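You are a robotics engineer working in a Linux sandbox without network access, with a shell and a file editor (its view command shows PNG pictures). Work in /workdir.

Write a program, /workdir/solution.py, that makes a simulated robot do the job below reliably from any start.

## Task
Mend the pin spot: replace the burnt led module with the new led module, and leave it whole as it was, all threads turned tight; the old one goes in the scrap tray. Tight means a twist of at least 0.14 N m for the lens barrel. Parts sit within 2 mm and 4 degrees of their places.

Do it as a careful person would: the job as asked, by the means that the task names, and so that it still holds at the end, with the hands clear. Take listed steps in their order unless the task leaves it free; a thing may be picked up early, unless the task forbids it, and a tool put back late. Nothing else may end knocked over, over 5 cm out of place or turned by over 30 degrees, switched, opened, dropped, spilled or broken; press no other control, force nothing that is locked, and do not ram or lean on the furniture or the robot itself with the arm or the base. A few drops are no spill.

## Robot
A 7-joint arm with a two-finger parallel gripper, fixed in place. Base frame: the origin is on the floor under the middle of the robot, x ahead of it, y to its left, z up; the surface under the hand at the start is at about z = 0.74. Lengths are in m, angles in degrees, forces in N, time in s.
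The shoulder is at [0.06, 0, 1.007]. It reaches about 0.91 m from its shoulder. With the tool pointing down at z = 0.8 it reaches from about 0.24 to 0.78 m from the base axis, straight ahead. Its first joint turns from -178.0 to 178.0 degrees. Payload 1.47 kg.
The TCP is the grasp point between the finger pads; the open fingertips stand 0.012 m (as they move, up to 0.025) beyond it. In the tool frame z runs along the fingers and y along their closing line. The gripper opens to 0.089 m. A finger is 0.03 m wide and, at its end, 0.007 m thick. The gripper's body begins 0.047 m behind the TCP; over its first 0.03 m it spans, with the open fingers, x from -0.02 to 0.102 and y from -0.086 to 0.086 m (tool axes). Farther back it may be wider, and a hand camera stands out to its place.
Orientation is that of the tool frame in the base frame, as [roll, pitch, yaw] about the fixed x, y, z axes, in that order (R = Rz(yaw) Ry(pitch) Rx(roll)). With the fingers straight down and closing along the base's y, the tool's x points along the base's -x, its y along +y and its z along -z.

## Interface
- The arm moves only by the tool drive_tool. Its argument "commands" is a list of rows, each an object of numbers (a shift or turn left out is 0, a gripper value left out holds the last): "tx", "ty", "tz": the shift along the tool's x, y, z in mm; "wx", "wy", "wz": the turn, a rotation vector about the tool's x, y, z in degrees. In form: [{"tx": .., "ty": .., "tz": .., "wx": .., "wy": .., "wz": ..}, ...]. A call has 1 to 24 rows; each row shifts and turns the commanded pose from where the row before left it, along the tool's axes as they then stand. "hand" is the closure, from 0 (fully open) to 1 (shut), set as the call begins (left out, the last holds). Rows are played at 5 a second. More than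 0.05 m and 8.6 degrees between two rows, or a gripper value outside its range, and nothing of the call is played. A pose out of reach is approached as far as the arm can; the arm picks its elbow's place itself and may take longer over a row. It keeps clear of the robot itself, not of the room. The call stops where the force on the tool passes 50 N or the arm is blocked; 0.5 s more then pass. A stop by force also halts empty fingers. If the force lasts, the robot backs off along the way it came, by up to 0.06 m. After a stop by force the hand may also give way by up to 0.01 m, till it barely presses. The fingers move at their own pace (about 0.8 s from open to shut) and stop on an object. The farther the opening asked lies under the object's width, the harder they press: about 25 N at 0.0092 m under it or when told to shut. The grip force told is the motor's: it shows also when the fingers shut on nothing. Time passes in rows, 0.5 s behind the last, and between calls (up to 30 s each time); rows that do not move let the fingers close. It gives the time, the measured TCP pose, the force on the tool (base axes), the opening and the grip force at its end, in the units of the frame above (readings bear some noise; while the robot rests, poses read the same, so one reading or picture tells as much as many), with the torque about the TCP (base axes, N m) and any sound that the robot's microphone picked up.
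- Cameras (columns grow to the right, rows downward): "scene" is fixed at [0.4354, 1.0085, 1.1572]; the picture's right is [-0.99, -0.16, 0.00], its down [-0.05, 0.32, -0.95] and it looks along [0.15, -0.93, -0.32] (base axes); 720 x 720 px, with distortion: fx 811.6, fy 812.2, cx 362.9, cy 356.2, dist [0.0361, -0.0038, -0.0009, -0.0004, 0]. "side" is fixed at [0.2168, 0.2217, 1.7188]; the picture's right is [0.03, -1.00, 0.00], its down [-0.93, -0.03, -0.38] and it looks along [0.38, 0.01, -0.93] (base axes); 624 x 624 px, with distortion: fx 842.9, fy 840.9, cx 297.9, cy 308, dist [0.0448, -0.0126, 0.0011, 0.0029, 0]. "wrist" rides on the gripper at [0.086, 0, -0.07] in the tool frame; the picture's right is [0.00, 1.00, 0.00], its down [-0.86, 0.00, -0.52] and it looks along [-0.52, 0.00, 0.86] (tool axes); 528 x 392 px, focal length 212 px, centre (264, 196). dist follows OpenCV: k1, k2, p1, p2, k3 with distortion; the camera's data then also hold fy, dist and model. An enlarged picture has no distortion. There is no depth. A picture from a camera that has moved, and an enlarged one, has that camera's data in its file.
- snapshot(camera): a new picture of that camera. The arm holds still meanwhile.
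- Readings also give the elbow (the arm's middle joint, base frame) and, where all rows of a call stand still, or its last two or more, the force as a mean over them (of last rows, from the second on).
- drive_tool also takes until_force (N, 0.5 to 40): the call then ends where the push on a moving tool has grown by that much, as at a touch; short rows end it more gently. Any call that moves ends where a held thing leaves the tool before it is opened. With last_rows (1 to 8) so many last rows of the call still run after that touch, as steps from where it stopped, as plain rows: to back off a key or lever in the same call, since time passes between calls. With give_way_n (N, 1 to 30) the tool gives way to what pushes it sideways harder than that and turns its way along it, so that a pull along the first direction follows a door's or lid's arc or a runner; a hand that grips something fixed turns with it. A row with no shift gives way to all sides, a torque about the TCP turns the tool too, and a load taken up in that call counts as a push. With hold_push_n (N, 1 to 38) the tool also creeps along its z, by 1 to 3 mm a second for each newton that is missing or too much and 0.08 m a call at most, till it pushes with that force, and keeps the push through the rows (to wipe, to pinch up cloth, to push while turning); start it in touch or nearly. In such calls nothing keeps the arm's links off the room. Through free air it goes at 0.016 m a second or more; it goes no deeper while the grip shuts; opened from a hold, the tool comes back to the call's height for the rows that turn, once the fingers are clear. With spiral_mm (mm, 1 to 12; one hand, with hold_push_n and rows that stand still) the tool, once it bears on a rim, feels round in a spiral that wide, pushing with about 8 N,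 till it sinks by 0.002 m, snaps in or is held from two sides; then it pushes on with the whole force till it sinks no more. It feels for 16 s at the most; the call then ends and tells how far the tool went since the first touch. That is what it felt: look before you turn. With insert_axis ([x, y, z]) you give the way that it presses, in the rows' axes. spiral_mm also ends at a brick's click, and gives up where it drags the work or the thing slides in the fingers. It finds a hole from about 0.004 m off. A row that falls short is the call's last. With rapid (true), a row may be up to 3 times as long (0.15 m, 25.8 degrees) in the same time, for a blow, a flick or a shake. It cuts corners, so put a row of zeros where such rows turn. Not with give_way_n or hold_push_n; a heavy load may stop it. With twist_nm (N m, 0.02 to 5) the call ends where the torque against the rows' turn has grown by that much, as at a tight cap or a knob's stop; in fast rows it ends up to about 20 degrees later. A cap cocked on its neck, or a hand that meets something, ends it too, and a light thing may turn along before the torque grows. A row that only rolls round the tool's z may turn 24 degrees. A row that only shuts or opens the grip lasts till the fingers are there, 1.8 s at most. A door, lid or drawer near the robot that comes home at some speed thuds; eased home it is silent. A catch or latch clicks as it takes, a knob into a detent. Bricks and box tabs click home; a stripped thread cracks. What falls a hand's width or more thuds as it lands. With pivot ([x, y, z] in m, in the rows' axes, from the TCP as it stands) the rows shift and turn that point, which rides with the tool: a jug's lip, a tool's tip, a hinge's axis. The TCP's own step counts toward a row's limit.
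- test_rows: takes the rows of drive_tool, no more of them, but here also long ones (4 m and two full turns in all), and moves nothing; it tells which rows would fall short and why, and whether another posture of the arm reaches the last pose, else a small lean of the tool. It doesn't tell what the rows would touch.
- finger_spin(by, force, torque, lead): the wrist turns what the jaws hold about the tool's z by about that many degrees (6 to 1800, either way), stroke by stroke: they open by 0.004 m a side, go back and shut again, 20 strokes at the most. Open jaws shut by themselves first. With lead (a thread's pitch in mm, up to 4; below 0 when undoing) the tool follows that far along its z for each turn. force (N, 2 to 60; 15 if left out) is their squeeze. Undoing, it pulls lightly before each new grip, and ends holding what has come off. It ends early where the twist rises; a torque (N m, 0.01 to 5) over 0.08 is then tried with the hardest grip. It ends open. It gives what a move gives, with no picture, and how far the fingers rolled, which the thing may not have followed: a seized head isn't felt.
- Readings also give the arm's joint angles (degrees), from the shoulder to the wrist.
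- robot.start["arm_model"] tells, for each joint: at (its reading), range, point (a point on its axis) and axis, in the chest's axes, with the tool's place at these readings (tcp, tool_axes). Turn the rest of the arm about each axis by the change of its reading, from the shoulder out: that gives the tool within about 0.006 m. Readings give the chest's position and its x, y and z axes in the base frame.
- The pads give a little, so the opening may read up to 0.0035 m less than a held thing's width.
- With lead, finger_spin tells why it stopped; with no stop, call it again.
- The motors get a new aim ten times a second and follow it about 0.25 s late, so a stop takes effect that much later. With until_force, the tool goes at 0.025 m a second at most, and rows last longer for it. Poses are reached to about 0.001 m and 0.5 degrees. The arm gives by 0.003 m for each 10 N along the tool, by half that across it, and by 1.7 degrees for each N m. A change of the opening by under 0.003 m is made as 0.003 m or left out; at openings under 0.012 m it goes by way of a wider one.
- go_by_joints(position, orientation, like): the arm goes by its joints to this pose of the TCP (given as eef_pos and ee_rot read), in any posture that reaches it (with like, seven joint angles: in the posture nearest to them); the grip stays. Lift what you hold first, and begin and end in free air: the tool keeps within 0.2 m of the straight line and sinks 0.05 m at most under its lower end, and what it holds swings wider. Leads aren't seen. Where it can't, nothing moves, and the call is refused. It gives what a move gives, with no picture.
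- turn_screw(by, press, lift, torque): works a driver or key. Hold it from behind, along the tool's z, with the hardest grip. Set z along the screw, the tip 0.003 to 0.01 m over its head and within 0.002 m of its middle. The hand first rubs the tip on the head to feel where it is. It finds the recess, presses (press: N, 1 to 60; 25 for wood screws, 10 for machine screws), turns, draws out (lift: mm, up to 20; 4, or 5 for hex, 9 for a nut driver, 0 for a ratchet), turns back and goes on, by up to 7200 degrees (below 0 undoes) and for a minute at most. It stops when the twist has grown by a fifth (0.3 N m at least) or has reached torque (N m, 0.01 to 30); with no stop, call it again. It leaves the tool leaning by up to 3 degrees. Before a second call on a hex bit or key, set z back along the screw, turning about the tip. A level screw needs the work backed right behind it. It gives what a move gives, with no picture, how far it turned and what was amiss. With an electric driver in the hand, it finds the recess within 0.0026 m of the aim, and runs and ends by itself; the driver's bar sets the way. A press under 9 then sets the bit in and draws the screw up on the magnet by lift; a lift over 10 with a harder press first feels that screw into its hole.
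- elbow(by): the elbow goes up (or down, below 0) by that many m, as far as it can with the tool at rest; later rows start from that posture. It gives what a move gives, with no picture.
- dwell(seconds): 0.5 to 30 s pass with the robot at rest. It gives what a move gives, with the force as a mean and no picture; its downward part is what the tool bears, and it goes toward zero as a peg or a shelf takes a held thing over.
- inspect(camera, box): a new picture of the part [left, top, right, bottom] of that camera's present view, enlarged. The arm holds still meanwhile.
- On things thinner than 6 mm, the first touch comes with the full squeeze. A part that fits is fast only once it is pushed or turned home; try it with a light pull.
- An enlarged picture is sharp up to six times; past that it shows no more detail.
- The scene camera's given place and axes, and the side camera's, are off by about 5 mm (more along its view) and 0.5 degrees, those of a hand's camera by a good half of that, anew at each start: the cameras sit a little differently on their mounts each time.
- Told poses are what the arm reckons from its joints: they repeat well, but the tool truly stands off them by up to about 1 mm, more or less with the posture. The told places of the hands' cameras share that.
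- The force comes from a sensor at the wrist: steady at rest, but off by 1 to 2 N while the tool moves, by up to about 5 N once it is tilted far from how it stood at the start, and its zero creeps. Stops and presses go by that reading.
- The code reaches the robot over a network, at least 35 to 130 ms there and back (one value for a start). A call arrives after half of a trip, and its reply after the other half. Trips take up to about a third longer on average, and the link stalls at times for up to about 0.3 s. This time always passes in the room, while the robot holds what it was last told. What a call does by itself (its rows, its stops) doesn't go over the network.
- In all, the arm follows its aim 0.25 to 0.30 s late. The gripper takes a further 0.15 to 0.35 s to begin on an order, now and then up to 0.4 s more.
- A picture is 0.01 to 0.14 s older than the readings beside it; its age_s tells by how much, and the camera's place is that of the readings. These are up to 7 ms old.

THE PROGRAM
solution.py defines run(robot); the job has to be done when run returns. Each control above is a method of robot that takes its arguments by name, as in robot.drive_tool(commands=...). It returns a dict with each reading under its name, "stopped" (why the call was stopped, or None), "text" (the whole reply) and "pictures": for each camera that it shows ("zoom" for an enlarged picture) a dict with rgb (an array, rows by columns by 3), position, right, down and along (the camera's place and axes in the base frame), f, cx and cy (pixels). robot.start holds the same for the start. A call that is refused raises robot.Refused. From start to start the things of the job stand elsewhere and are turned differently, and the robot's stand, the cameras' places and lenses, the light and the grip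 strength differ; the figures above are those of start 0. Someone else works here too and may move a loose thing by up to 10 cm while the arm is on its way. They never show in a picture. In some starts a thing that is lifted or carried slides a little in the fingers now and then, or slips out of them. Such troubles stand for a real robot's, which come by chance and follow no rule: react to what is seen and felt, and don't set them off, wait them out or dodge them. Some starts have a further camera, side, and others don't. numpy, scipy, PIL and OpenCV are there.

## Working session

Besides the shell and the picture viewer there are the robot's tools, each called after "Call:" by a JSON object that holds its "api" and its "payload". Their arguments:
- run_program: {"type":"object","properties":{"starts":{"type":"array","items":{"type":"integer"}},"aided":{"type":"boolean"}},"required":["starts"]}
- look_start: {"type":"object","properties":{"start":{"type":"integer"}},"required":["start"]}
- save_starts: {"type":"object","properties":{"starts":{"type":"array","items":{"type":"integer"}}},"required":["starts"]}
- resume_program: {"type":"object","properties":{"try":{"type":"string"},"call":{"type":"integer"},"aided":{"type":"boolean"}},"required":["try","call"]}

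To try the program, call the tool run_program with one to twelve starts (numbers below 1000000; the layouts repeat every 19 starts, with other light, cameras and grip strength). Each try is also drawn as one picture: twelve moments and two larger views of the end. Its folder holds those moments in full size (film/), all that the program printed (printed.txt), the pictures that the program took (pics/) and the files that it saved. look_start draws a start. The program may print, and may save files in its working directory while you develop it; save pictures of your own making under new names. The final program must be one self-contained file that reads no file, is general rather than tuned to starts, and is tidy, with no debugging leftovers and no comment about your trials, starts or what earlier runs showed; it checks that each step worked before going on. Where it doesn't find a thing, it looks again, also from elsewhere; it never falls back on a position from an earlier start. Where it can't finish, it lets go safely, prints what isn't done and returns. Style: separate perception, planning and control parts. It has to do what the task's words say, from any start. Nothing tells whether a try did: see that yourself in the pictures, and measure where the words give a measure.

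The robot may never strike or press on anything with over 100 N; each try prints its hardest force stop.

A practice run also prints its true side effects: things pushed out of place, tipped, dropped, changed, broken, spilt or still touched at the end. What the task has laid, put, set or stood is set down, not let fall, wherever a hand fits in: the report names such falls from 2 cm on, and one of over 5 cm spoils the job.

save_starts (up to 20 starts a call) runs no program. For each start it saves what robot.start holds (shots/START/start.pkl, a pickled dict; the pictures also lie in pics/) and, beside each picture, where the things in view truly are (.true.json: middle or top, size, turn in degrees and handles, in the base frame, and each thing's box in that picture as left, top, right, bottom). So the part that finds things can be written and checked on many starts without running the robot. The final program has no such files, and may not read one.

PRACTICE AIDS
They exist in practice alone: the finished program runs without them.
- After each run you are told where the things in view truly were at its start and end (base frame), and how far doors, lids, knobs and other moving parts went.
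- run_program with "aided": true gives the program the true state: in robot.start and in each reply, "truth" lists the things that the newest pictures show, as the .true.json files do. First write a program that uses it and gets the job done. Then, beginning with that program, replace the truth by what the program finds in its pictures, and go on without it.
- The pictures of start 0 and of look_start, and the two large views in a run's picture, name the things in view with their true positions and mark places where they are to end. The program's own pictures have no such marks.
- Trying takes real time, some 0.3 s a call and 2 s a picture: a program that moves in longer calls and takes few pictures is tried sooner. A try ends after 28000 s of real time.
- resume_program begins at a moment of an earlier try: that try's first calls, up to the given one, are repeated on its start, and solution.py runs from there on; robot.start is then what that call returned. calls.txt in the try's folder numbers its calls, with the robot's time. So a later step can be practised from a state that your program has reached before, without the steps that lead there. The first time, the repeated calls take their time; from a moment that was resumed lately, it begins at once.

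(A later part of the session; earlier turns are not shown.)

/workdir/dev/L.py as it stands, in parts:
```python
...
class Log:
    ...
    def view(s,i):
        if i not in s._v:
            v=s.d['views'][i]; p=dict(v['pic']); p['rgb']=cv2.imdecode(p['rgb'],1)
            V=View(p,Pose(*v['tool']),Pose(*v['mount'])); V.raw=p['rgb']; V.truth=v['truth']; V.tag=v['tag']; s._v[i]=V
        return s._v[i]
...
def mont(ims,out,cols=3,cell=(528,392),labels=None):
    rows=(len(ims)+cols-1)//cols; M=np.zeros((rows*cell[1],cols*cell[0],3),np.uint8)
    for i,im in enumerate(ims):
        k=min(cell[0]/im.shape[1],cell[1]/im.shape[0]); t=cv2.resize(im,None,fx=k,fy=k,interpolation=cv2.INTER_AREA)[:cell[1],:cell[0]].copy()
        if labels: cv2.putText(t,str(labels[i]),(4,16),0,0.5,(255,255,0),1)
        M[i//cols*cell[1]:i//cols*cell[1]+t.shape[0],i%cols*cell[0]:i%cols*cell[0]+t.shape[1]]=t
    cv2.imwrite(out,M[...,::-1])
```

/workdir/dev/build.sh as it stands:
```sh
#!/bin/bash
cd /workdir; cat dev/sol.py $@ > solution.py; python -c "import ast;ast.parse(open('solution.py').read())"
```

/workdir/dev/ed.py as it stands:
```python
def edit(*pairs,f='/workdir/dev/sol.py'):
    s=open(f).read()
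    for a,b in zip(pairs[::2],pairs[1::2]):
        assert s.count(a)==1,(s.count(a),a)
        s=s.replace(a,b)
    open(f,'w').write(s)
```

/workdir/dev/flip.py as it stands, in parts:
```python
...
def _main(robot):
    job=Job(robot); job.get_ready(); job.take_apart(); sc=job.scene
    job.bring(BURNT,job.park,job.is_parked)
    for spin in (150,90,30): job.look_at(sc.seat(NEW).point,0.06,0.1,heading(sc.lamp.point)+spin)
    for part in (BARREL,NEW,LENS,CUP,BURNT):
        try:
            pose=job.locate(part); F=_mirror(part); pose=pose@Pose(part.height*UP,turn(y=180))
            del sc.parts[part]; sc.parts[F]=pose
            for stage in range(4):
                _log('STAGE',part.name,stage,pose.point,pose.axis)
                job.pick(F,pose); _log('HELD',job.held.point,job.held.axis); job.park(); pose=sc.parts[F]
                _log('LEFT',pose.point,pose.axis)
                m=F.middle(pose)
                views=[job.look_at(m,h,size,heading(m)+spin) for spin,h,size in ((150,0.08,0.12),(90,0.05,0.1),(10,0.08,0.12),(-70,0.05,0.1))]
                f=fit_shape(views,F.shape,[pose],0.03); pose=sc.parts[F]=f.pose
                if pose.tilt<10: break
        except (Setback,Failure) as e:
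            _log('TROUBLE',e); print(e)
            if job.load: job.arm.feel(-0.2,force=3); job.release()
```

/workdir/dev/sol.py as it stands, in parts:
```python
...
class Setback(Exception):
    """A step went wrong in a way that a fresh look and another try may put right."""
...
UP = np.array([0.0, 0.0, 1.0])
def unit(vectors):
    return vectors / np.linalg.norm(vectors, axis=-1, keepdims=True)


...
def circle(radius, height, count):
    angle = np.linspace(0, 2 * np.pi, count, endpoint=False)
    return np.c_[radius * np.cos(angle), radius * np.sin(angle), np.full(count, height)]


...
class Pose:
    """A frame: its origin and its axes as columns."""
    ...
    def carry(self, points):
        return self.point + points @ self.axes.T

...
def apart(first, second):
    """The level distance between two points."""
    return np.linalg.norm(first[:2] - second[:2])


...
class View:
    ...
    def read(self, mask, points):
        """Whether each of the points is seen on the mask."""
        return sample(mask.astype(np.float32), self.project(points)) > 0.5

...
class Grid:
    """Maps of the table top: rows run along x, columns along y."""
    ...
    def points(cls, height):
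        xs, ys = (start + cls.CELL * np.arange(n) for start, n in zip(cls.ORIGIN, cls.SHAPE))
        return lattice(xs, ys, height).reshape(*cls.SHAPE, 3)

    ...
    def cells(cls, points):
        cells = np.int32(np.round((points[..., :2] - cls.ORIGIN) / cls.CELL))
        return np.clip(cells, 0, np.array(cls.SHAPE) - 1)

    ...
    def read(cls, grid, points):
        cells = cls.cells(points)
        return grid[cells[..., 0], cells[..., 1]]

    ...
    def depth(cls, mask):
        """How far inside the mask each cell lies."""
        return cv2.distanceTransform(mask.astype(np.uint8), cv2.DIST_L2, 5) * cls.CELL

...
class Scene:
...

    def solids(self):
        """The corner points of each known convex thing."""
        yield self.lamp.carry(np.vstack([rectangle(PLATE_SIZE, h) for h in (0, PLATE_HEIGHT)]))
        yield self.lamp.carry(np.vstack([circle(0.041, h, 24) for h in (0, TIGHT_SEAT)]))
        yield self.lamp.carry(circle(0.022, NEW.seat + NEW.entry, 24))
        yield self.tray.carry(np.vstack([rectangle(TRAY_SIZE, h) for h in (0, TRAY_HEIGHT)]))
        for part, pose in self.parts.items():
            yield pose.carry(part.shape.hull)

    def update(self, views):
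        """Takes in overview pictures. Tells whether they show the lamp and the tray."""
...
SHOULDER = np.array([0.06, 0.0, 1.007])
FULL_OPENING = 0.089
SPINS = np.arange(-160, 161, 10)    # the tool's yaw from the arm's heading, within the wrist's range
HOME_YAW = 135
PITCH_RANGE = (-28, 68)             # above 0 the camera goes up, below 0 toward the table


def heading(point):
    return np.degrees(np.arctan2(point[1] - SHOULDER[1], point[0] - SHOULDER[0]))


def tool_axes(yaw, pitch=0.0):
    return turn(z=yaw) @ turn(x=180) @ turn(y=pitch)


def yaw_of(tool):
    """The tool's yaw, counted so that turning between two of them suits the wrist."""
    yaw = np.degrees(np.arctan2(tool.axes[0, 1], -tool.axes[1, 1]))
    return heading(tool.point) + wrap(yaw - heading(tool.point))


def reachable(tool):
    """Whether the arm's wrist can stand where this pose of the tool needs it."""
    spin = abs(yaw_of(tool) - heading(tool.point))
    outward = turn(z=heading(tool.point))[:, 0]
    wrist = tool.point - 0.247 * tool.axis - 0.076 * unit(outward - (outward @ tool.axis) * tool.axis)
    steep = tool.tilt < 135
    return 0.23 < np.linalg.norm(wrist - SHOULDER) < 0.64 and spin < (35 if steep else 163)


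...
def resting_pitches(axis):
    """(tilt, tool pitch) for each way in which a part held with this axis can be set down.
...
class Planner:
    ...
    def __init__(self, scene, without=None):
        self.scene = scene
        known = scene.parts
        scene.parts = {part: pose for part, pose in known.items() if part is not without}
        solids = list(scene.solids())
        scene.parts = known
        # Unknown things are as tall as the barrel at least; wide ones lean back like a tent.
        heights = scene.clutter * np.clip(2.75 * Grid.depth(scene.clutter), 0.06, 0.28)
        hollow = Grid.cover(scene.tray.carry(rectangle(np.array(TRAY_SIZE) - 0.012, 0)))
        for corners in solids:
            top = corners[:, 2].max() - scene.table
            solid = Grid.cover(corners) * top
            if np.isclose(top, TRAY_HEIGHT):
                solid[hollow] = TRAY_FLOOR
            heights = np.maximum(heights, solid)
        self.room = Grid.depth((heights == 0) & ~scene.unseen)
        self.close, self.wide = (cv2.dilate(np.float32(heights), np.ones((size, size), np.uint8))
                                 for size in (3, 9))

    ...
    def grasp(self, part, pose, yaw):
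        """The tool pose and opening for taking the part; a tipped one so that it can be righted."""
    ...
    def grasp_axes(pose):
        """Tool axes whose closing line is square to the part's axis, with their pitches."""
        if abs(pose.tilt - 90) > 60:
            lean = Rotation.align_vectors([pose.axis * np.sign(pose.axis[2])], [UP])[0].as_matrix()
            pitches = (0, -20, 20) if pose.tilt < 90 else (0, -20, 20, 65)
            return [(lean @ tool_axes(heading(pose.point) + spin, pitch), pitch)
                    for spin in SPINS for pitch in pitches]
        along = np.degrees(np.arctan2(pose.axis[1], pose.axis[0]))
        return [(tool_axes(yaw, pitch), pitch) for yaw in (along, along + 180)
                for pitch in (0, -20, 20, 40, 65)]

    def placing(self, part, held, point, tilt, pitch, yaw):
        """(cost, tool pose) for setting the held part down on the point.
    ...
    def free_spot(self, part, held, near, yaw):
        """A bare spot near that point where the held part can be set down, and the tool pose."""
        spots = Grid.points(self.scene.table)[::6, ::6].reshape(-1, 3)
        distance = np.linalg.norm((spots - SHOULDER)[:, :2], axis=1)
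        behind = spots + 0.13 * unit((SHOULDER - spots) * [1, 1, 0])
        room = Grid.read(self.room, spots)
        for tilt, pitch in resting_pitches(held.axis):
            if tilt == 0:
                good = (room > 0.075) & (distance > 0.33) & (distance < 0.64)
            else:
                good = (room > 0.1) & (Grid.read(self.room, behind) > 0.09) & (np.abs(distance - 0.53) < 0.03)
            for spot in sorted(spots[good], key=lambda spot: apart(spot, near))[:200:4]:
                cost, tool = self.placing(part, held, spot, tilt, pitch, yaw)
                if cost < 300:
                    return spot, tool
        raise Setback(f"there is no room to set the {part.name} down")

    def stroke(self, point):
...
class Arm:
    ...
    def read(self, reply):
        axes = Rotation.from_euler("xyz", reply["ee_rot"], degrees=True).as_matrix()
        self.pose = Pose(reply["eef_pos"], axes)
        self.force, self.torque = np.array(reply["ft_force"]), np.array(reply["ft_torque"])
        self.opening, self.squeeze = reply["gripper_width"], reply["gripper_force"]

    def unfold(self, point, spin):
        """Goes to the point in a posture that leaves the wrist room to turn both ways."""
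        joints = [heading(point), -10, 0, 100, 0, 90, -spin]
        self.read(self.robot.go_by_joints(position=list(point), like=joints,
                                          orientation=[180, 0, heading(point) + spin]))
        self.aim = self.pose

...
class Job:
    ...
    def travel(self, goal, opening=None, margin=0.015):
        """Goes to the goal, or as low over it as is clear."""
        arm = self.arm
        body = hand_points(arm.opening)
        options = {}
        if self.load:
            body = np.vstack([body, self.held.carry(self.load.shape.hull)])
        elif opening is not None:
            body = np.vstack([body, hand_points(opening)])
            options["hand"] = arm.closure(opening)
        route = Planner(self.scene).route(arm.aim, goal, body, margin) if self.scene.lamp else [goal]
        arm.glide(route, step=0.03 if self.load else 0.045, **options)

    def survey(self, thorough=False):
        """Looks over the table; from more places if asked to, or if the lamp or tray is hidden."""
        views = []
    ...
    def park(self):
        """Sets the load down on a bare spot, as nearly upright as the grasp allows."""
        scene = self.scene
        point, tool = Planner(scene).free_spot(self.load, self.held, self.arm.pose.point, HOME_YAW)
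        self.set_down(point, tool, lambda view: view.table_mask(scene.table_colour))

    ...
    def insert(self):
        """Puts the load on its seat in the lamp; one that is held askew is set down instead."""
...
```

View /workdir/v/a.png

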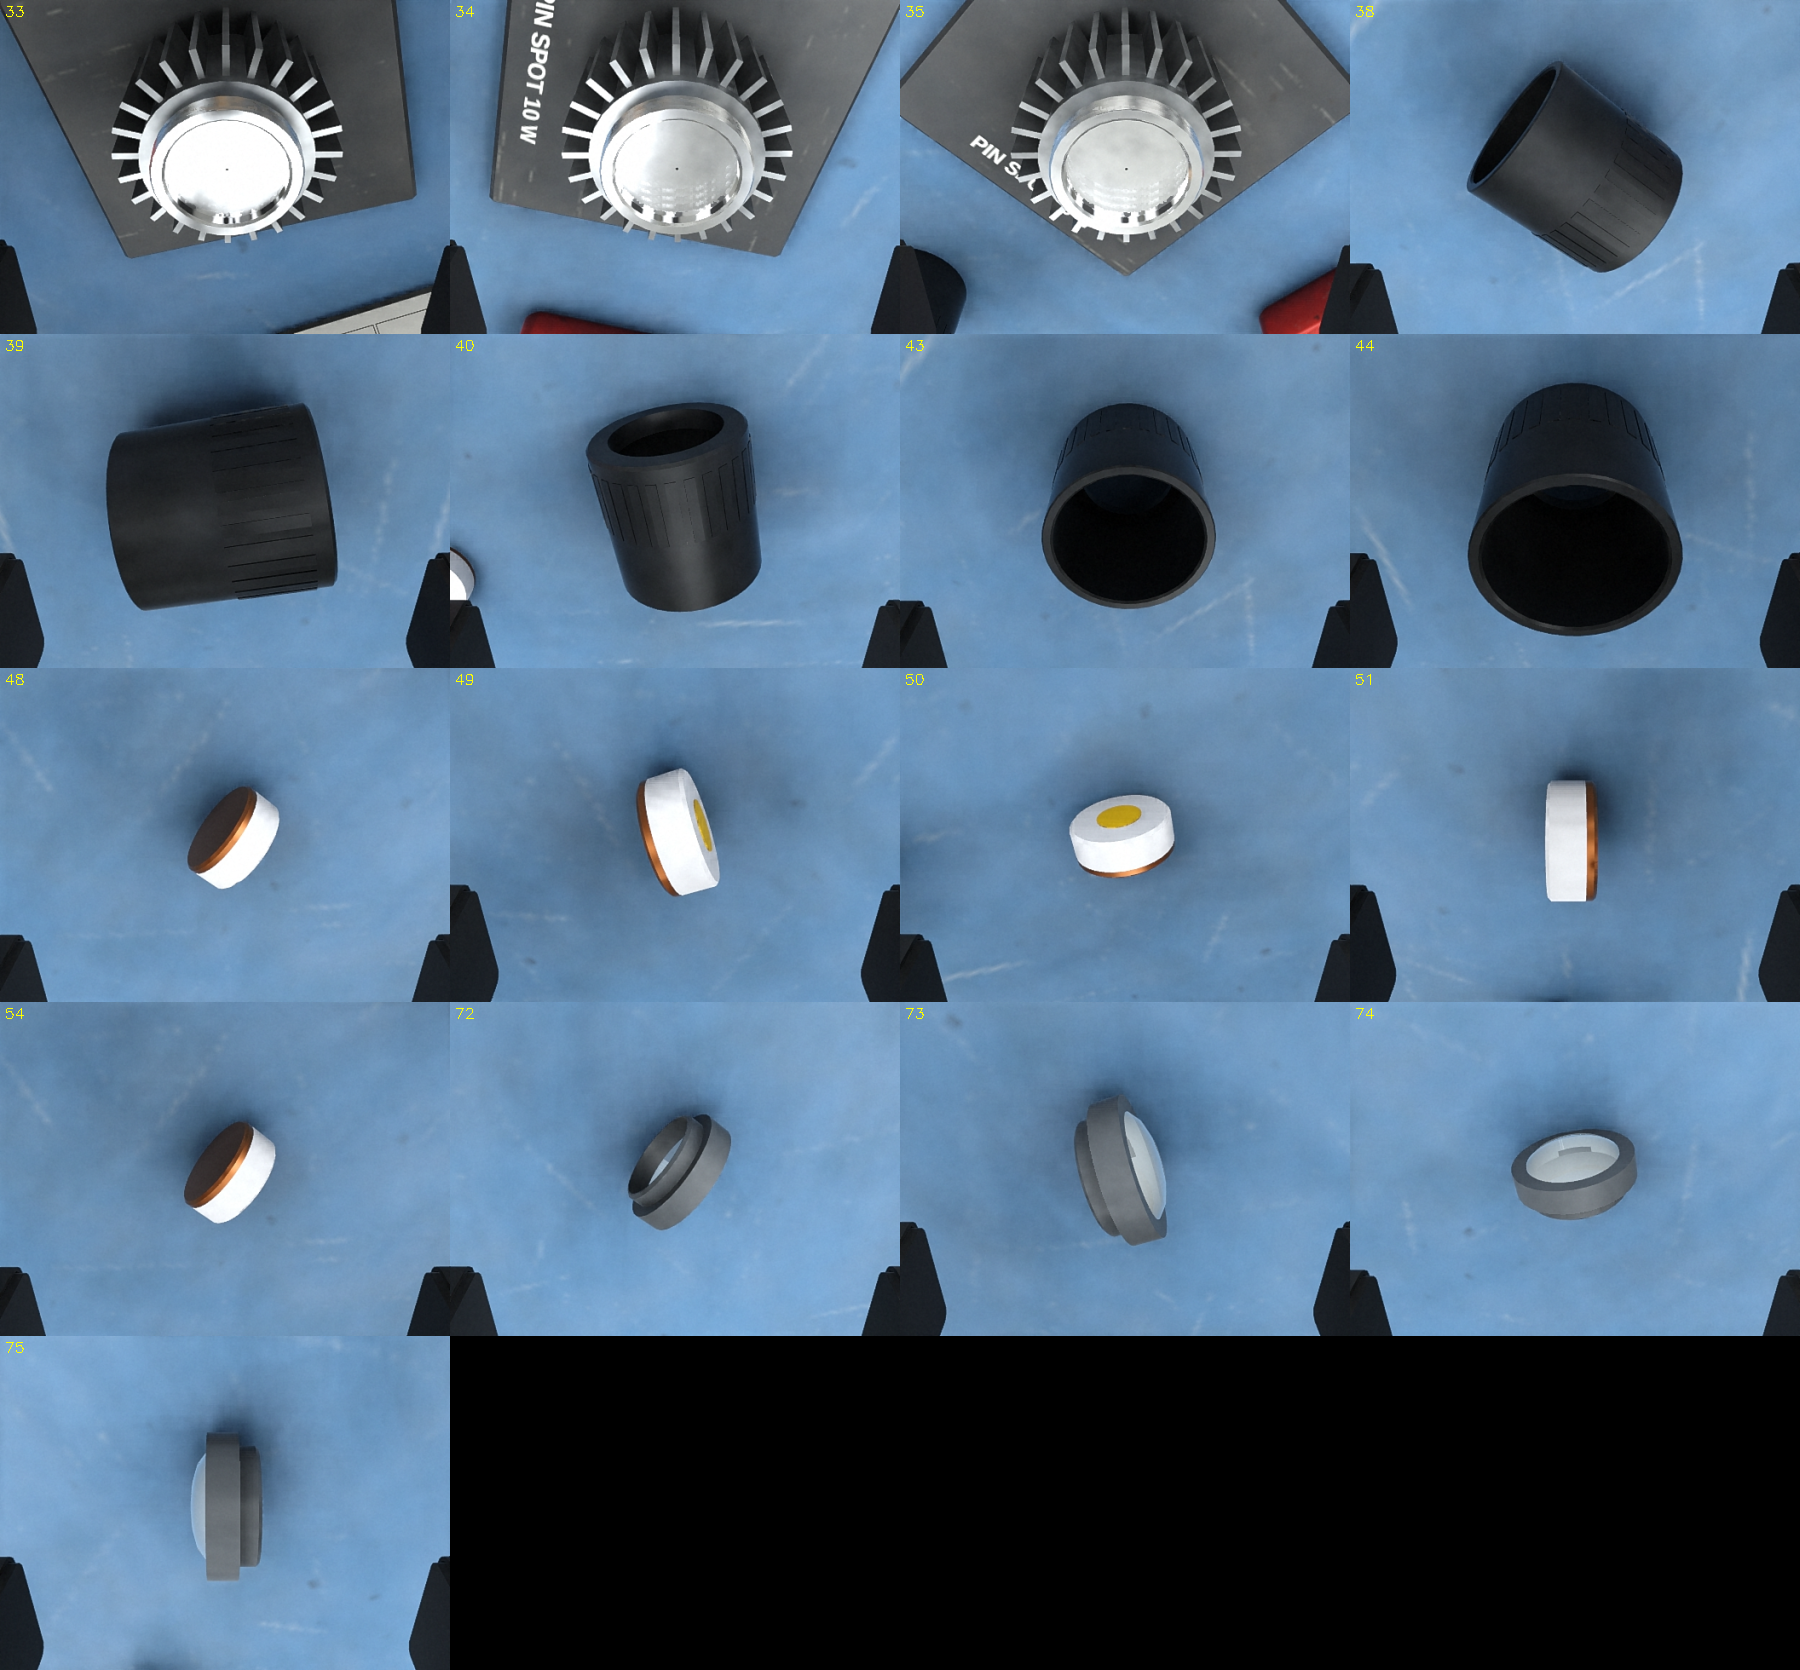

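```bash
cd /workdir; cat > /tmp/a.py <<'EOF'
import sys; sys.path.insert(0,'/workdir/dev')
from L import *
ims=[]
for r in ('012_start2','012_start6'):
    l=Log(r); m=l.d['maps'][-1]
    c=np.unpackbits(m['clutter']).reshape(Grid.SHAPE)
    im=np.dstack([c*255]*3).astype(np.uint8)
    for x in np.arange(0.1,1.1,0.1): im[Grid.cells(np.array([x,0]))[0],:,2]=255
    for y in np.arange(-0.6,0.8,0.1): im[:,Grid.cells(np.array([0,y]))[1],2]=255
    ims+=[im[::-1,::-1].copy()]+[l.view(i).raw for i in m['views']]
mont(ims,'/workdir/v/a.png',3,(560,400))
EOF
python /tmp/a.py
```

```text
(no output)
```

View /workdir/v/a.png

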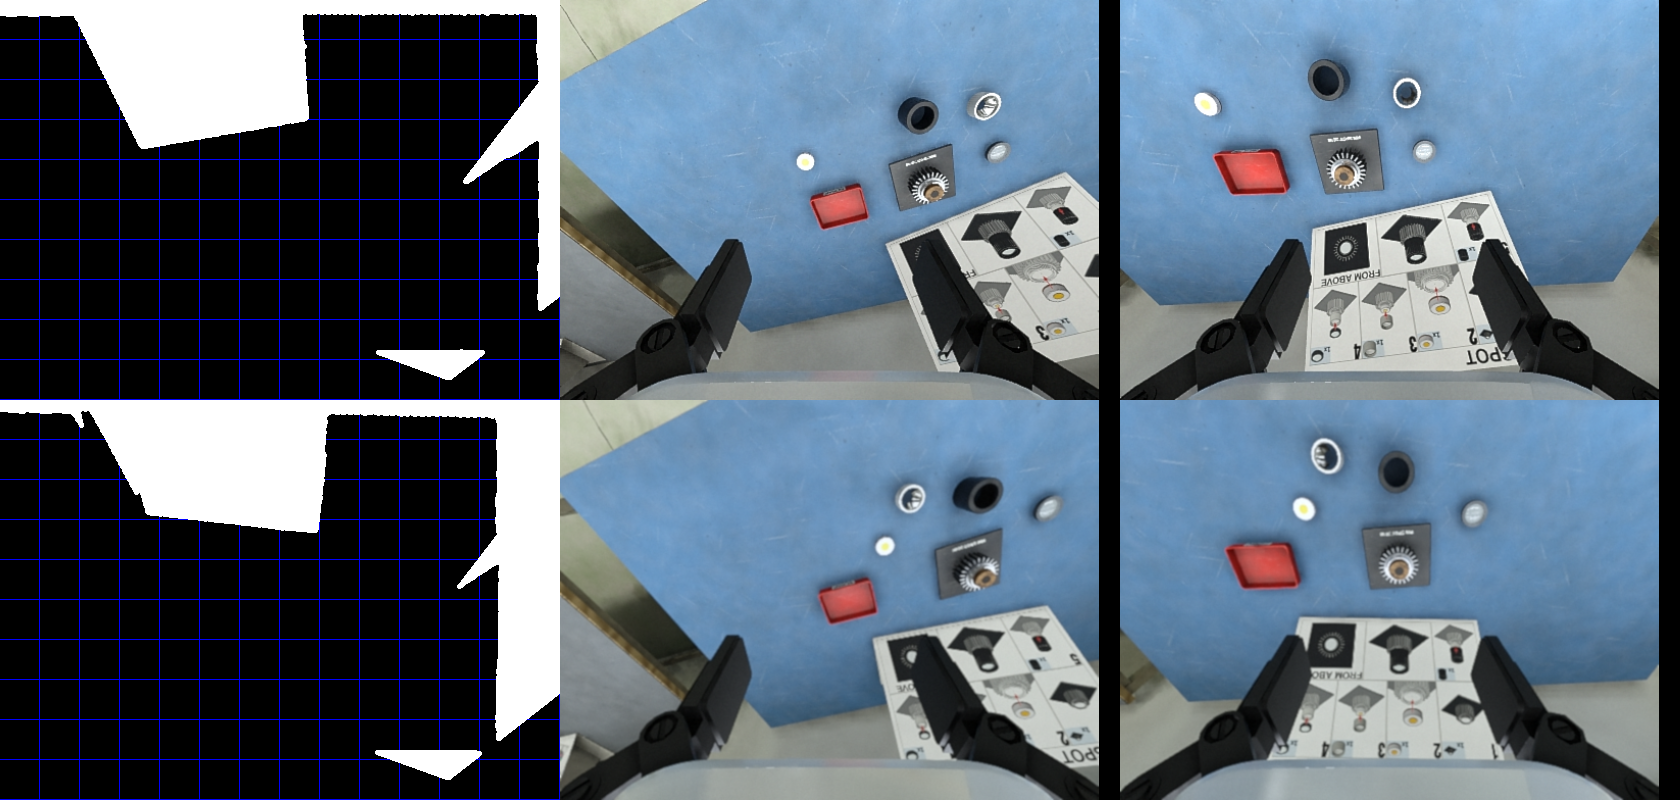

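```bash
cd /workdir/dev; awk '/STAGE/{exit} {print}' ../runs/012_start2/trace.txt | grep -o "J \[.*" | tr -d 'J[],' | awk '{for(i=1;i<=7;i++){if(NR==1||$i<a[i])a[i]=$i;if(NR==1||$i>b[i])b[i]=$i}}END{for(i=1;i<=7;i++)print i,a[i],b[i]}'
cat > /tmp/e.py <<'EOF'
import sys; sys.path.insert(0,'/workdir/dev')
from ed import edit
edit('''    def solids(self):
        """The corner points of each known convex thing."""''','''    def solids(self, without=None):
        """The corner points of each known convex thing."""''',
'''        for part, pose in self.parts.items():
            yield pose.carry(part.shape.hull)
''','''        for part, pose in self.parts.items():
            if part is not without:
                yield pose.carry(part.shape.hull)
''',
'''        known = scene.parts
        scene.parts = {part: pose for part, pose in known.items() if part is not without}
        solids = list(scene.solids())
        scene.parts = known
''','',
'''        for corners in solids:
            top =''','''        for corners in scene.solids(without):
            top =''',
'''        self.room = Grid.depth((heights == 0) & ~scene.unseen)
''','''        self.room = Grid.depth((heights == 0) & ~scene.unseen)
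        heights[Grid.points(0)[..., 0] < FRONT_EDGE] = 0
''',
'''HOME_YAW = 135
''','''HOME_YAW = 135
FRONT_EDGE = 0.3                    # what is not table nearer than this is the floor before it
STEEP = 65                          # the pitch of a grasp from which a part gets a quarter turn
''',
'''def reachable(tool):''','''def is_steep(tool):
    return tool.tilt < 135


def reachable(tool):''',
'''    steep = tool.tilt < 135
    return 0.23 < np.linalg.norm(wrist - SHOULDER) < 0.64 and spin < (35 if steep else 163)''',
'''    return 0.23 < np.linalg.norm(wrist - SHOULDER) < 0.64 and spin < (35 if is_steep(tool) else 163)''',
'''(0, -20, 20, 65)''','''(0, -20, 20, STEEP)''','''(0, -20, 20, 40, 65)''','''(0, -20, 20, 40, STEEP)''',
'''        behind = spots + 0.13 * unit((SHOULDER - spots) * [1, 1, 0])
        room = Grid.read(self.room, spots)
        for tilt, pitch in resting_pitches(held.axis):
            if tilt == 0:
                good = (room > 0.075) & (distance > 0.33) & (distance < 0.64)
            else:
                good = (room > 0.1) & (Grid.read(self.room, behind) > 0.09) & (np.abs(distance - 0.53) < 0.03)
            for spot in sorted(spots[good], key=lambda spot: apart(spot, near))[:200:4]:
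                cost, tool = self.placing(part, held, spot, tilt, pitch, yaw)
                if cost < 300:
                    return spot, tool
        raise Setback(f"there is no room to set the {part.name} down")
''','''        spots = spots[(Grid.read(self.room, spots) > 0.075) & (distance > 0.33) & (distance < 0.64)]
        spots = sorted(spots, key=lambda spot: apart(spot, near))[::3]
        for tilt, pitch in resting_pitches(held.axis):
            for spot in spots:
                if tilt == 0 or self.suits_righting(spot):
                    cost, tool = self.placing(part, held, spot, tilt, pitch, yaw)
                    if cost < 300:
                        return spot, tool
        raise Setback(f"there is no room to set the {part.name} down")

    def suits_righting(self, spot):
        """Whether a part at the spot, or a little off it, can be taken with a steep grasp."""
        return all(self.cost(Pose(point, tool_axes(heading(spot), STEEP)), FULL_OPENING, heading(spot)) < 100
                   for point in spot + circle(0.02, 0.024, 4))
''',
'''        self.opening, self.squeeze = reply["gripper_width"], reply["gripper_force"]
''','''        self.opening, self.squeeze = reply["gripper_width"], reply["gripper_force"]
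        self.joints = reply["joint angles"]

    @property
    def twisted(self):
        """Whether the arm has strayed so far from its unfolded posture that it loses reach."""
        return abs(self.joints[2]) > 50 or abs(self.joints[4]) > 90
''',
'''        """Goes to the goal, or as low over it as is clear."""
        arm = self.arm
        body''','''        """Goes to the goal, or as low over it as is clear."""
        arm = self.arm
        if is_steep(goal) != is_steep(arm.aim):
            steep = goal if is_steep(goal) else arm.aim
            self.follow_route(Pose(steep.point + 0.05 * UP, tool_axes(yaw_of(steep))), opening, margin)
        if arm.twisted and not (self.load or is_steep(goal)):
            point, spin = self.OVERVIEWS[0]
            self.follow_route(Pose(point, tool_axes(0.5 * yaw_of(arm.aim))), None, 0.03)
            arm.unfold(point, spin)
        self.follow_route(goal, opening, margin)

    def follow_route(self, goal, opening, margin):
        arm = self.arm
        body''',
'''self.arm.pose.point, HOME_YAW)
        self.set_down''','''self.arm.pose.point, yaw_of(self.arm.aim))
        self.set_down''')
EOF
python /tmp/e.py; sed -i 's/for part in (BARREL,NEW,LENS,CUP,BURNT)/for part in (CUP,NEW,LENS,BURNT,BARREL)/; s/for stage in range(4)/for stage in range(3)/' flip.py; cd ..; dev/build.sh dev/wrap.py dev/flip.py
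```

```text
1 -2.8 33.3
2 -17.3 49.4
3 -23.1 13.8
4 72.5 132.0
5 -5.3 14.8
6 30.0 88.9
7 -160.3 12.2
```

Call:
{"api": "run_program", "payload": {"starts": [6,3], "aided": true}}

```text
start 6: the program ran to its end; ended at 710 s after 364 calls; force stops 0; side effects: none; picture: runs/013_start6/film.png
truly, at the start (base frame, m): new led module middle [0.533, 0.09, 0.747], turned -78.0 degrees; reflector cup middle [0.64, 0.25, 0.817], turned -90.0 degrees; mounted lens middle [0.64, 0.25, 0.834], turned -90.0 degrees; lens barrel middle [0.64, 0.25, 0.819], turned -90.0 degrees; burnt led module middle [0.64, 0.25, 0.801], turned -90.0 degrees; scrap top [0.632, -0.018, 0.744], turned -92.0 degrees; pin spot body middle [0.64, 0.25, 0.769], turned -90.0 degrees; scrap tray middle [0.632, -0.018, 0.752], turned -92.0 degrees
truly, at the end (base frame, m): 
the fingers met something on their way to the flipped mounted lens

start 3: the program ran to its end; ended at 685 s after 338 calls; force stops 0; side effects: none; picture: runs/013_start3/film.png
truly, at the start (base frame, m): new led module middle [0.459, 0.063, 0.747], turned 155.0 degrees; reflector cup middle [0.64, 0.2, 0.817], turned -90.0 degrees; mounted lens middle [0.64, 0.2, 0.834], turned -90.0 degrees; lens barrel middle [0.64, 0.2, 0.819], turned -90.0 degrees; burnt led module middle [0.64, 0.2, 0.801], turned -90.0 degrees; scrap top [0.632, -0.043, 0.744], turned -171.0 degrees; scrap tray middle [0.632, -0.043, 0.752], turned -171.0 degrees
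truly, at the end (base frame, m): 
the part slipped out of the fingers
```

```bash
cd /workdir; for r in 013_start6 013_start3; do echo $r; awk '/STAGE/{p=1} p' runs/$r/trace.txt | grep -E "STAGE|TROUBLE|out of reach|FIT|like|unfold|Trace|Error|left the" | cut -c1-170; done; tail -22 runs/013_start3/trace.txt | cut -c1-250
```

```text
013_start6
STAGE reflector cup 0 [0.4609 0.1508 0.7662] [-0.0019  0.0023 -1.    ]
   FIT 20 look_at_load<set_down<park STACK q 0.76 [ 0.5322 -0.1192  0.7724] tilt 89.1 off [-0.2  0.2  0.5] rel [ 6.2  0.  14.1]
   FIT 21  STACK q 0.84 [ 0.5328 -0.1204  0.7625] tilt 90.2 off [ 0.4 -0.9  0.1] rel [  1.1 -13.   49.4]
STAGE reflector cup 1 [ 0.5328 -0.1204  0.7625] [-0.9957 -0.0925 -0.0039]
   FIT 22 look_at_load<set_down<park STACK q 0.85 [ 0.5044 -0.1199  0.7499] tilt 0.3 off [-0.5 -0.   0. ] rel [ 6.9 -0.  29.9]
   FIT 23  STACK q 0.84 [ 0.5049 -0.1197  0.7405] tilt 0.0 off [ 0.1 -0.1  0.1] rel [-0.4  0.3 63.5]
   FIT 24 check<locate MODULE_SHAPE q 0.86 [0.5324 0.0897 0.7407] tilt 0.3 off [-0.2 -0.4  0.1] rel [ 0.7 -1.3 59.4]
STAGE new led module 0 [0.5325 0.0897 0.7547] [-0.0048  0.0002 -1.    ]
   FIT 25 look_at_load<set_down<park STACK q 0.72 [0.5424 0.1212 0.7688] tilt 89.5 off [0.6 0.3 0.2] rel [-4.5 -0.  18.6]
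   FIT 26  STACK q 0.93 [0.5409 0.1216 0.7586] tilt 90.1 off [-1.4  1.  -0. ] rel [ 2.1 -5.9 48.9]
STAGE new led module 1 [0.5409 0.1216 0.7586] [-0.9978 -0.0667 -0.0024]
   FIT 27 look_at_load<set_down<park STACK q 0.87 [0.5422 0.1199 0.7671] tilt 90.2 off [-0.1  0.  -0.5] rel [ 7.   0.  12.5]
   FIT 28  STACK q 0.90 [0.5426 0.1205 0.7579] tilt 90.1 off [-0.   0.4 -0.1] rel [ 3.6 -6.2 51.1]
STAGE new led module 2 [0.5426 0.1205 0.7579] [-0.9979 -0.0653 -0.002 ]
   FIT 29 look_at_load<set_down<park STACK q 0.84 [0.542  0.1203 0.7679] tilt 90.2 off [-0.2 -0.3  0. ] rel [ 7.2  0.  12. ]
   FIT 30  STACK q 0.90 [0.5419 0.12   0.7578] tilt 90.2 off [ 0.2 -0.2 -0. ] rel [ 4.  -5.7 49.7]
   FIT 31 check<locate LENS_SHAPE q 0.05 [0.5618 0.3815 0.7627] tilt 179.2 off [-2.8 -8.6 22.7] rel [-3.9 -9.2 41.1]
   FIT 32 examine<search<locate LENS_SHAPE q 0.30 [0.6165 0.4344 0.7336] tilt 14.9 off [51.9 44.3 -6.4] rel [ 60.   30.7 124.9]
   FIT 33 examine<search<locate LENS_SHAPE q 0.88 [0.6292 0.4365 0.7395] tilt 0.4 off [-3.6 -4.7 -0.5] rel [ 19.5  14.  120.7]
STAGE mounted lens 0 [0.6291 0.4366 0.7595] [ 0.0057 -0.0036 -1.    ]
TROUBLE the fingers met something on their way to the flipped mounted lens
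   FIT 34 check<locate MODULE_SHAPE q 0.82 [0.4451 0.0452 0.7399] tilt 0.2 off [-0.1 -0.   0.2] rel [-0.6  0.3 58.7]
STAGE burnt led module 0 [0.4451 0.0453 0.7539] [ 0.0026 -0.0021 -1.    ]
   FIT 35 look_at_load<set_down<park STACK q 0.75 [ 0.4518 -0.2564  0.7676] tilt 89.6 off [ 0.5 -0.2  0.2] rel [-3.8  0.  19. ]
   FIT 36  STACK q 0.79 [ 0.4514 -0.2565  0.7579] tilt 89.6 off [-0.8  0.3 -0.1] rel [ 0.2 -6.2 50.8]
STAGE burnt led module 1 [ 0.4514 -0.2565  0.7579] [-0.9683  0.2497  0.0073]
   FIT 37 look_at_load<set_down<park STACK q 0.72 [ 0.4126 -0.254   0.7502] tilt 1.1 off [-1.8  0.5 -0.5] rel [ 3.  -0.1 33.6]
   FIT 38  STACK q 0.74 [ 0.4159 -0.2565  0.7418] tilt 5.0 off [ 1.2 -2.   1.9] rel [ 1.7 -1.2 55.4]
   FIT 39 check<locate BARREL_SHAPE q 0.90 [0.4898 0.2553 0.74  ] tilt 0.1 off [-0.   0.2 -0. ] rel [  2.1  -0.9 100.7]
STAGE lens barrel 0 [0.4898 0.2552 0.796 ] [ 0.0003  0.0017 -1.    ]
   FIT 40 look_at_load<set_down<park STACK q 0.70 [0.51   0.2751 0.7764] tilt 90.1 off [ 1.6 -0.5 -0. ] rel [21.9 -0.  -2.7]
   FIT 41  STACK q 0.78 [0.5067 0.2776 0.7671] tilt 89.8 off [-2.2  1.1 -0.2] rel [ -2.7 -27.   53.3]
STAGE lens barrel 1 [0.5067 0.2776 0.7671] [-0.6353 -0.7723  0.003 ]
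   FIT 42 look_at_load<set_down<park STACK q 0.65 [0.4892 0.2566 0.7488] tilt 4.0 off [-0.9  1.2 -0.3] rel [12.6 -0.3 26.9]
   FIT 43  STACK q 0.75 [0.4902 0.2546 0.7396] tilt 0.1 off [-0.2 -0.7 -1.6] rel [-0.2  0.3 79.4]
013_start3
STAGE reflector cup 0 [0.5046 0.2997 0.7662] [-0.0045  0.002  -1.    ]
153 follow_route<travel<set_down 24  269.5 [0.5122, -0.064, 0.7928] [-179.7, 20.2, 2.1] F [-0.3, -0.1, -0.3] Tz 0.0 w 0.0236 0.0 stopped in row 22: the held thing left th
TROUBLE the part slipped out of the fingers
   FIT 20 check<locate MODULE_SHAPE q 0.85 [0.4592 0.0638 0.7408] tilt 0.3 off [-0.   0.1 -0.1] rel [ 0.4  0.7 59.3]
STAGE new led module 0 [0.4593 0.0638 0.7548] [-0.0057  0.0004 -1.    ]
   FIT 21 look_at_load<set_down<park STACK q 0.77 [ 0.5574 -0.2101  0.768 ] tilt 89.2 off [0.4 0.1 0.1] rel [-5.  -0.1 17.9]
   FIT 22  STACK q 0.80 [ 0.5563 -0.2098  0.7582] tilt 89.6 off [-1.   0.4 -0. ] rel [-0.6 -6.  50.6]
STAGE new led module 1 [ 0.5563 -0.2098  0.7582] [-0.9995  0.0303  0.0074]
   FIT 23 look_at_load<set_down<park STACK q 0.87 [ 0.5183 -0.21    0.7496] tilt 0.8 off [-1.6  0.  -0.6] rel [ 3.3 -0.  32.7]
   FIT 24  STACK q 0.79 [ 0.5217 -0.2094  0.7403] tilt 3.2 off [1.3 0.6 0.5] rel [-0.9 -1.1 56.9]
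   FIT 25 check<locate LENS_SHAPE q 0.88 [0.5955 0.3447 0.7401] tilt 0.2 off [-0.3 -0.1  0.1] rel [ 0.4 -0.9 66.2]
STAGE mounted lens 0 [0.5955 0.3448 0.7601] [ 0.0008 -0.0029 -1.    ]
   FIT 26 look_at_load<set_down<park STACK q 0.63 [ 0.4549 -0.2872  0.7717] tilt 85.9 off [ 0.6 -0.2  0.2] rel [-0.4  0.1 11.2]
   FIT 27  STACK q 0.79 [ 0.4554 -0.2869  0.762 ] tilt 90.2 off [ 0.7  1.  -0. ] rel [ -0.9 -10.1  50.4]
STAGE mounted lens 1 [ 0.4554 -0.2869  0.762 ] [-0.963   0.2696 -0.0042]
   FIT 28 look_at_load<set_down<park STACK q 0.51 [ 0.4234 -0.2815  0.7441] tilt 4.1 off [-6.2  2.7 -5.4] rel [ 5.6 -0.4 37.4]
   FIT 29  STACK q 0.87 [ 0.4369 -0.2875  0.7402] tilt 0.1 off [ 6.4 -2.4  4.2] rel [ 0.2 -7.  55.6]
   FIT 30 check<locate MODULE_SHAPE q 0.76 [0.5057 0.4052 0.7398] tilt 0.1 off [-0.4  0.3  0.2] rel [-0.7  0.8 59. ]
STAGE burnt led module 0 [0.5057 0.4053 0.7538] [-0.0013 -0.0013 -1.    ]
   FIT 31 look_at_load<set_down<park STACK q 0.67 [0.5079 0.3826 0.7682] tilt 89.8 off [-0.4  1.6 -0.2] rel [-4.3 -0.1 19.1]
   FIT 32  STACK q 0.81 [0.5069 0.3809 0.758 ] tilt 89.6 off [-1.8  0.1 -0.4] rel [-0.3 -6.5 50. ]
STAGE burnt led module 1 [0.5069 0.3809 0.758 ] [-0.5053 -0.8629  0.0078]
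   FIT 33 look_at_load<set_down<park STACK q 0.69 [0.4882 0.3596 0.7498] tilt 0.7 off [-1.2 -0.8 -0.6] rel [ 4.1 -0.2 33. ]
   FIT 34  STACK q 0.67 [0.4908 0.3618 0.7423] tilt 0.6 off [0.8 1.1 2.2] rel [ 0.  -1.7 55.9]
   FIT 35 check<locate BARREL_SHAPE q 0.88 [0.49   0.1954 0.7396] tilt 0.1 off [ 0.1 -0.1 -0.1] rel [  0.    0.4 103.2]
STAGE lens barrel 0 [0.4901 0.1955 0.7956] [-0.0017 -0.0015 -1.    ]
   FIT 36 look_at_load<set_down<park STACK q 0.67 [0.5101 0.215  0.796 ] tilt 90.4 off [0.4 0.5 0.4] rel [21.7  0.1 -1.9]
   FIT 37  STACK q 0.77 [0.51   0.2122 0.7669] tilt 90.1 off [ 0.8 -1.4 -0.7] rel [  1.8 -27.6  54.5]
STAGE lens barrel 1 [0.51   0.2122 0.7669] [-0.7126 -0.7016 -0.0016]
   FIT 38 look_at_load<set_down<park STACK q 0.58 [0.4897 0.1958 0.7478] tilt 3.6 off [-0.1  0.3 -0.9] rel [12.6 -0.2 29.9]
   FIT 39  STACK q 0.70 [0.49   0.1952 0.7395] tilt 0.1 off [ 0.5  0.4 -0.6] rel [ 0.3  0.4 78.4]
STAGE lens barrel 1 [0.51   0.2122 0.7669] [-0.7126 -0.7016 -0.0016]
318 follow_route<travel<pick 21 {'hand': 0.21} 643.1 [0.4879, 0.1901, 0.8168] [179.8, -0.1, 44.4] F [0.1, 1.1, 1.2] Tz 0.01 w 0.0699 0.1   J [39.6, 13.2, -15.7, 128.3, 5.5, 38.9, -24.3]
319 follow_route<travel<pick 16 {'hand': 0.21} 646.9 [0.4872, 0.1898, 0.8204] [179.9, -64.9, 44.7] F [0.4, 0.2, 0.7] Tz 0.03 w 0.0699 0.1   J [21.1, 9.0, -7.3, 151.5, 141.6, 49.3, -165.7]
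320 pick 11 {'until_force': 5} 649.8 [0.4876, 0.1902, 0.7684] [179.9, -64.9, 44.7] F [0.5, 0.1, 0.8] Tz 0.06 w 0.0699 0.1   J [23.9, 20.7, -10.8, 149.3, 144.7, 58.3, -170.0]
321 pick 1 {'hand': 0.62} 651.2 [0.4875, 0.1901, 0.7683] [179.9, -64.9, 44.7] F [0.5, -0.1, 1.0] Tz 0.06 w 0.0536 27.7   J [23.9, 20.7, -10.8, 149.3, 144.7, 58.2, -170.0]
322 pick 4 {'until_force': 6} 652.6 [0.487, 0.19, 0.78] [-180.0, -64.9, 44.7] F [0.4, 0.1, 0.1] Tz 0.03 w 0.0536 27.8   J [24.1, 18.0, -10.9, 150.0, 144.1, 56.4, -169.0]
HELD [0.0121 0.     0.0292] [-0.4256 -0.0009 -0.9049]
323 follow_route<travel<set_down 15  656.3 [0.4879, 0.1889, 0.8308] [-179.9, -0.1, 44.3] F [0.0, 1.0, 0.2] Tz 0.01 w 0.0536 27.9   J [42.5, 11.7, -19.0, 127.7, 5.8, 41.3, -24.8]
324 follow_route<travel<set_down 7  658.3 [0.4906, 0.1968, 0.7803] [179.9, 25.2, 54.3] F [-0.9, 0.6, -0.3] Tz 0.1 w 0.0536 27.8   J [44.0, 33.9, -16.9, 103.1, -1.8, 66.9, -25.3]
   FIT 38 look_at_load<set_down<park STACK q 0.58 [0.4897 0.1958 0.7478] tilt 3.6 off [-0.1  0.3 -0.9] rel [12.6 -0.2 29.9]
326 follow_route<travel<set_down 3  659.8 [0.4915, 0.1973, 0.7799] [179.7, 28.6, 54.2] F [-1.1, 0.6, -0.7] Tz 0.12 w 0.0536 28.1   J [44.2, 36.7, -16.9, 99.0, -2.5, 71.4, -24.7]
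327 set_down<park 9 {'until_force': 3} 661.6 [0.4914, 0.1975, 0.7724] [179.7, 28.6, 54.2] F [-0.9, 1.0, 0.2] Tz 0.12 w 0.0536 27.9 stopped in row 6: the force on the tool changed by as much as was aske  J [44.0, 37.5, -16.6, 99.1, -2.4, 70.5, -24.6]
328 release<set_down<park 1 {'hand': 0.27} 662.8 [0.4914, 0.1976, 0.7724] [179.7, 28.6, 54.2] F [-0.8, 1.2, 0.3] Tz 0.13 w 0.065 0.0   J [44.0, 37.5, -16.6, 99.1, -2.4, 70.5, -24.6]
329 release<set_down<park 5  664.5 [0.4922, 0.1973, 0.831] [179.9, 28.8, 54.4] F [-0.8, 0.9, 0.2] Tz 0.12 w 0.065 0.0   J [44.2, 32.0, -16.9, 97.3, -3.8, 77.9, -25.1]
LEFT [0.4895 0.1949 0.7401] [-0.0053  0.0005  1.    ]
330 follow_route<travel<look_at 24 {'hand': 0.0} 670.0 [0.4909, 0.1956, 0.8465] [-180.0, 2.9, 160.7] F [0.0, 0.9, 0.8] Tz 0.03 w 0.0889 0.1   J [28.5, 9.1, -3.5, 128.0, -2.3, 40.8, -134.0]
331 follow_route<travel<look_at 4 {'hand': 0.0} 671.5 [0.4903, 0.1951, 0.8484] [180.0, -0.3, 174.5] F [-0.1, 0.9, 1.0] Tz 0.01 w 0.0889 0.1   J [26.0, 10.1, -1.7, 125.6, 0.6, 44.6, -150.6]
333 follow_route<travel<look_at 15 {'hand': 0.0} 675.2 [0.4899, 0.1952, 0.8174] [-179.9, -0.2, 114.5] F [0.0, 0.9, 0.7] Tz 0.03 w 0.0889 0.0   J [34.8, 13.7, -10.6, 127.1, 4.2, 39.6, -93.2]
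335 follow_route<travel<look_at 19 {'hand': 0.0} 679.8 [0.4902, 0.1951, 0.8482] [180.0, -0.2, 34.7] F [-0.1, 1.1, 0.7] Tz 0.01 w 0.0889 0.1   J [42.0, 10.2, -18.0, 126.2, 4.6, 44.0, -13.7]
337 follow_route<travel<look_at 19 {'hand': 0.0} 684.4 [0.4902, 0.1955, 0.8179] [-180.0, 0.2, -45.6] F [0.0, 1.2, 0.8] Tz 0.02 w 0.0889 0.1   J [51.9, 15.2, -27.9, 126.9, 11.2, 40.3, 61.8]
   FIT 39  STACK q 0.70 [0.49   0.1952 0.7395] tilt 0.1 off [ 0.5  0.4 -0.6] rel [ 0.3  0.4 78.4]
cpu 16.448545714999998
```

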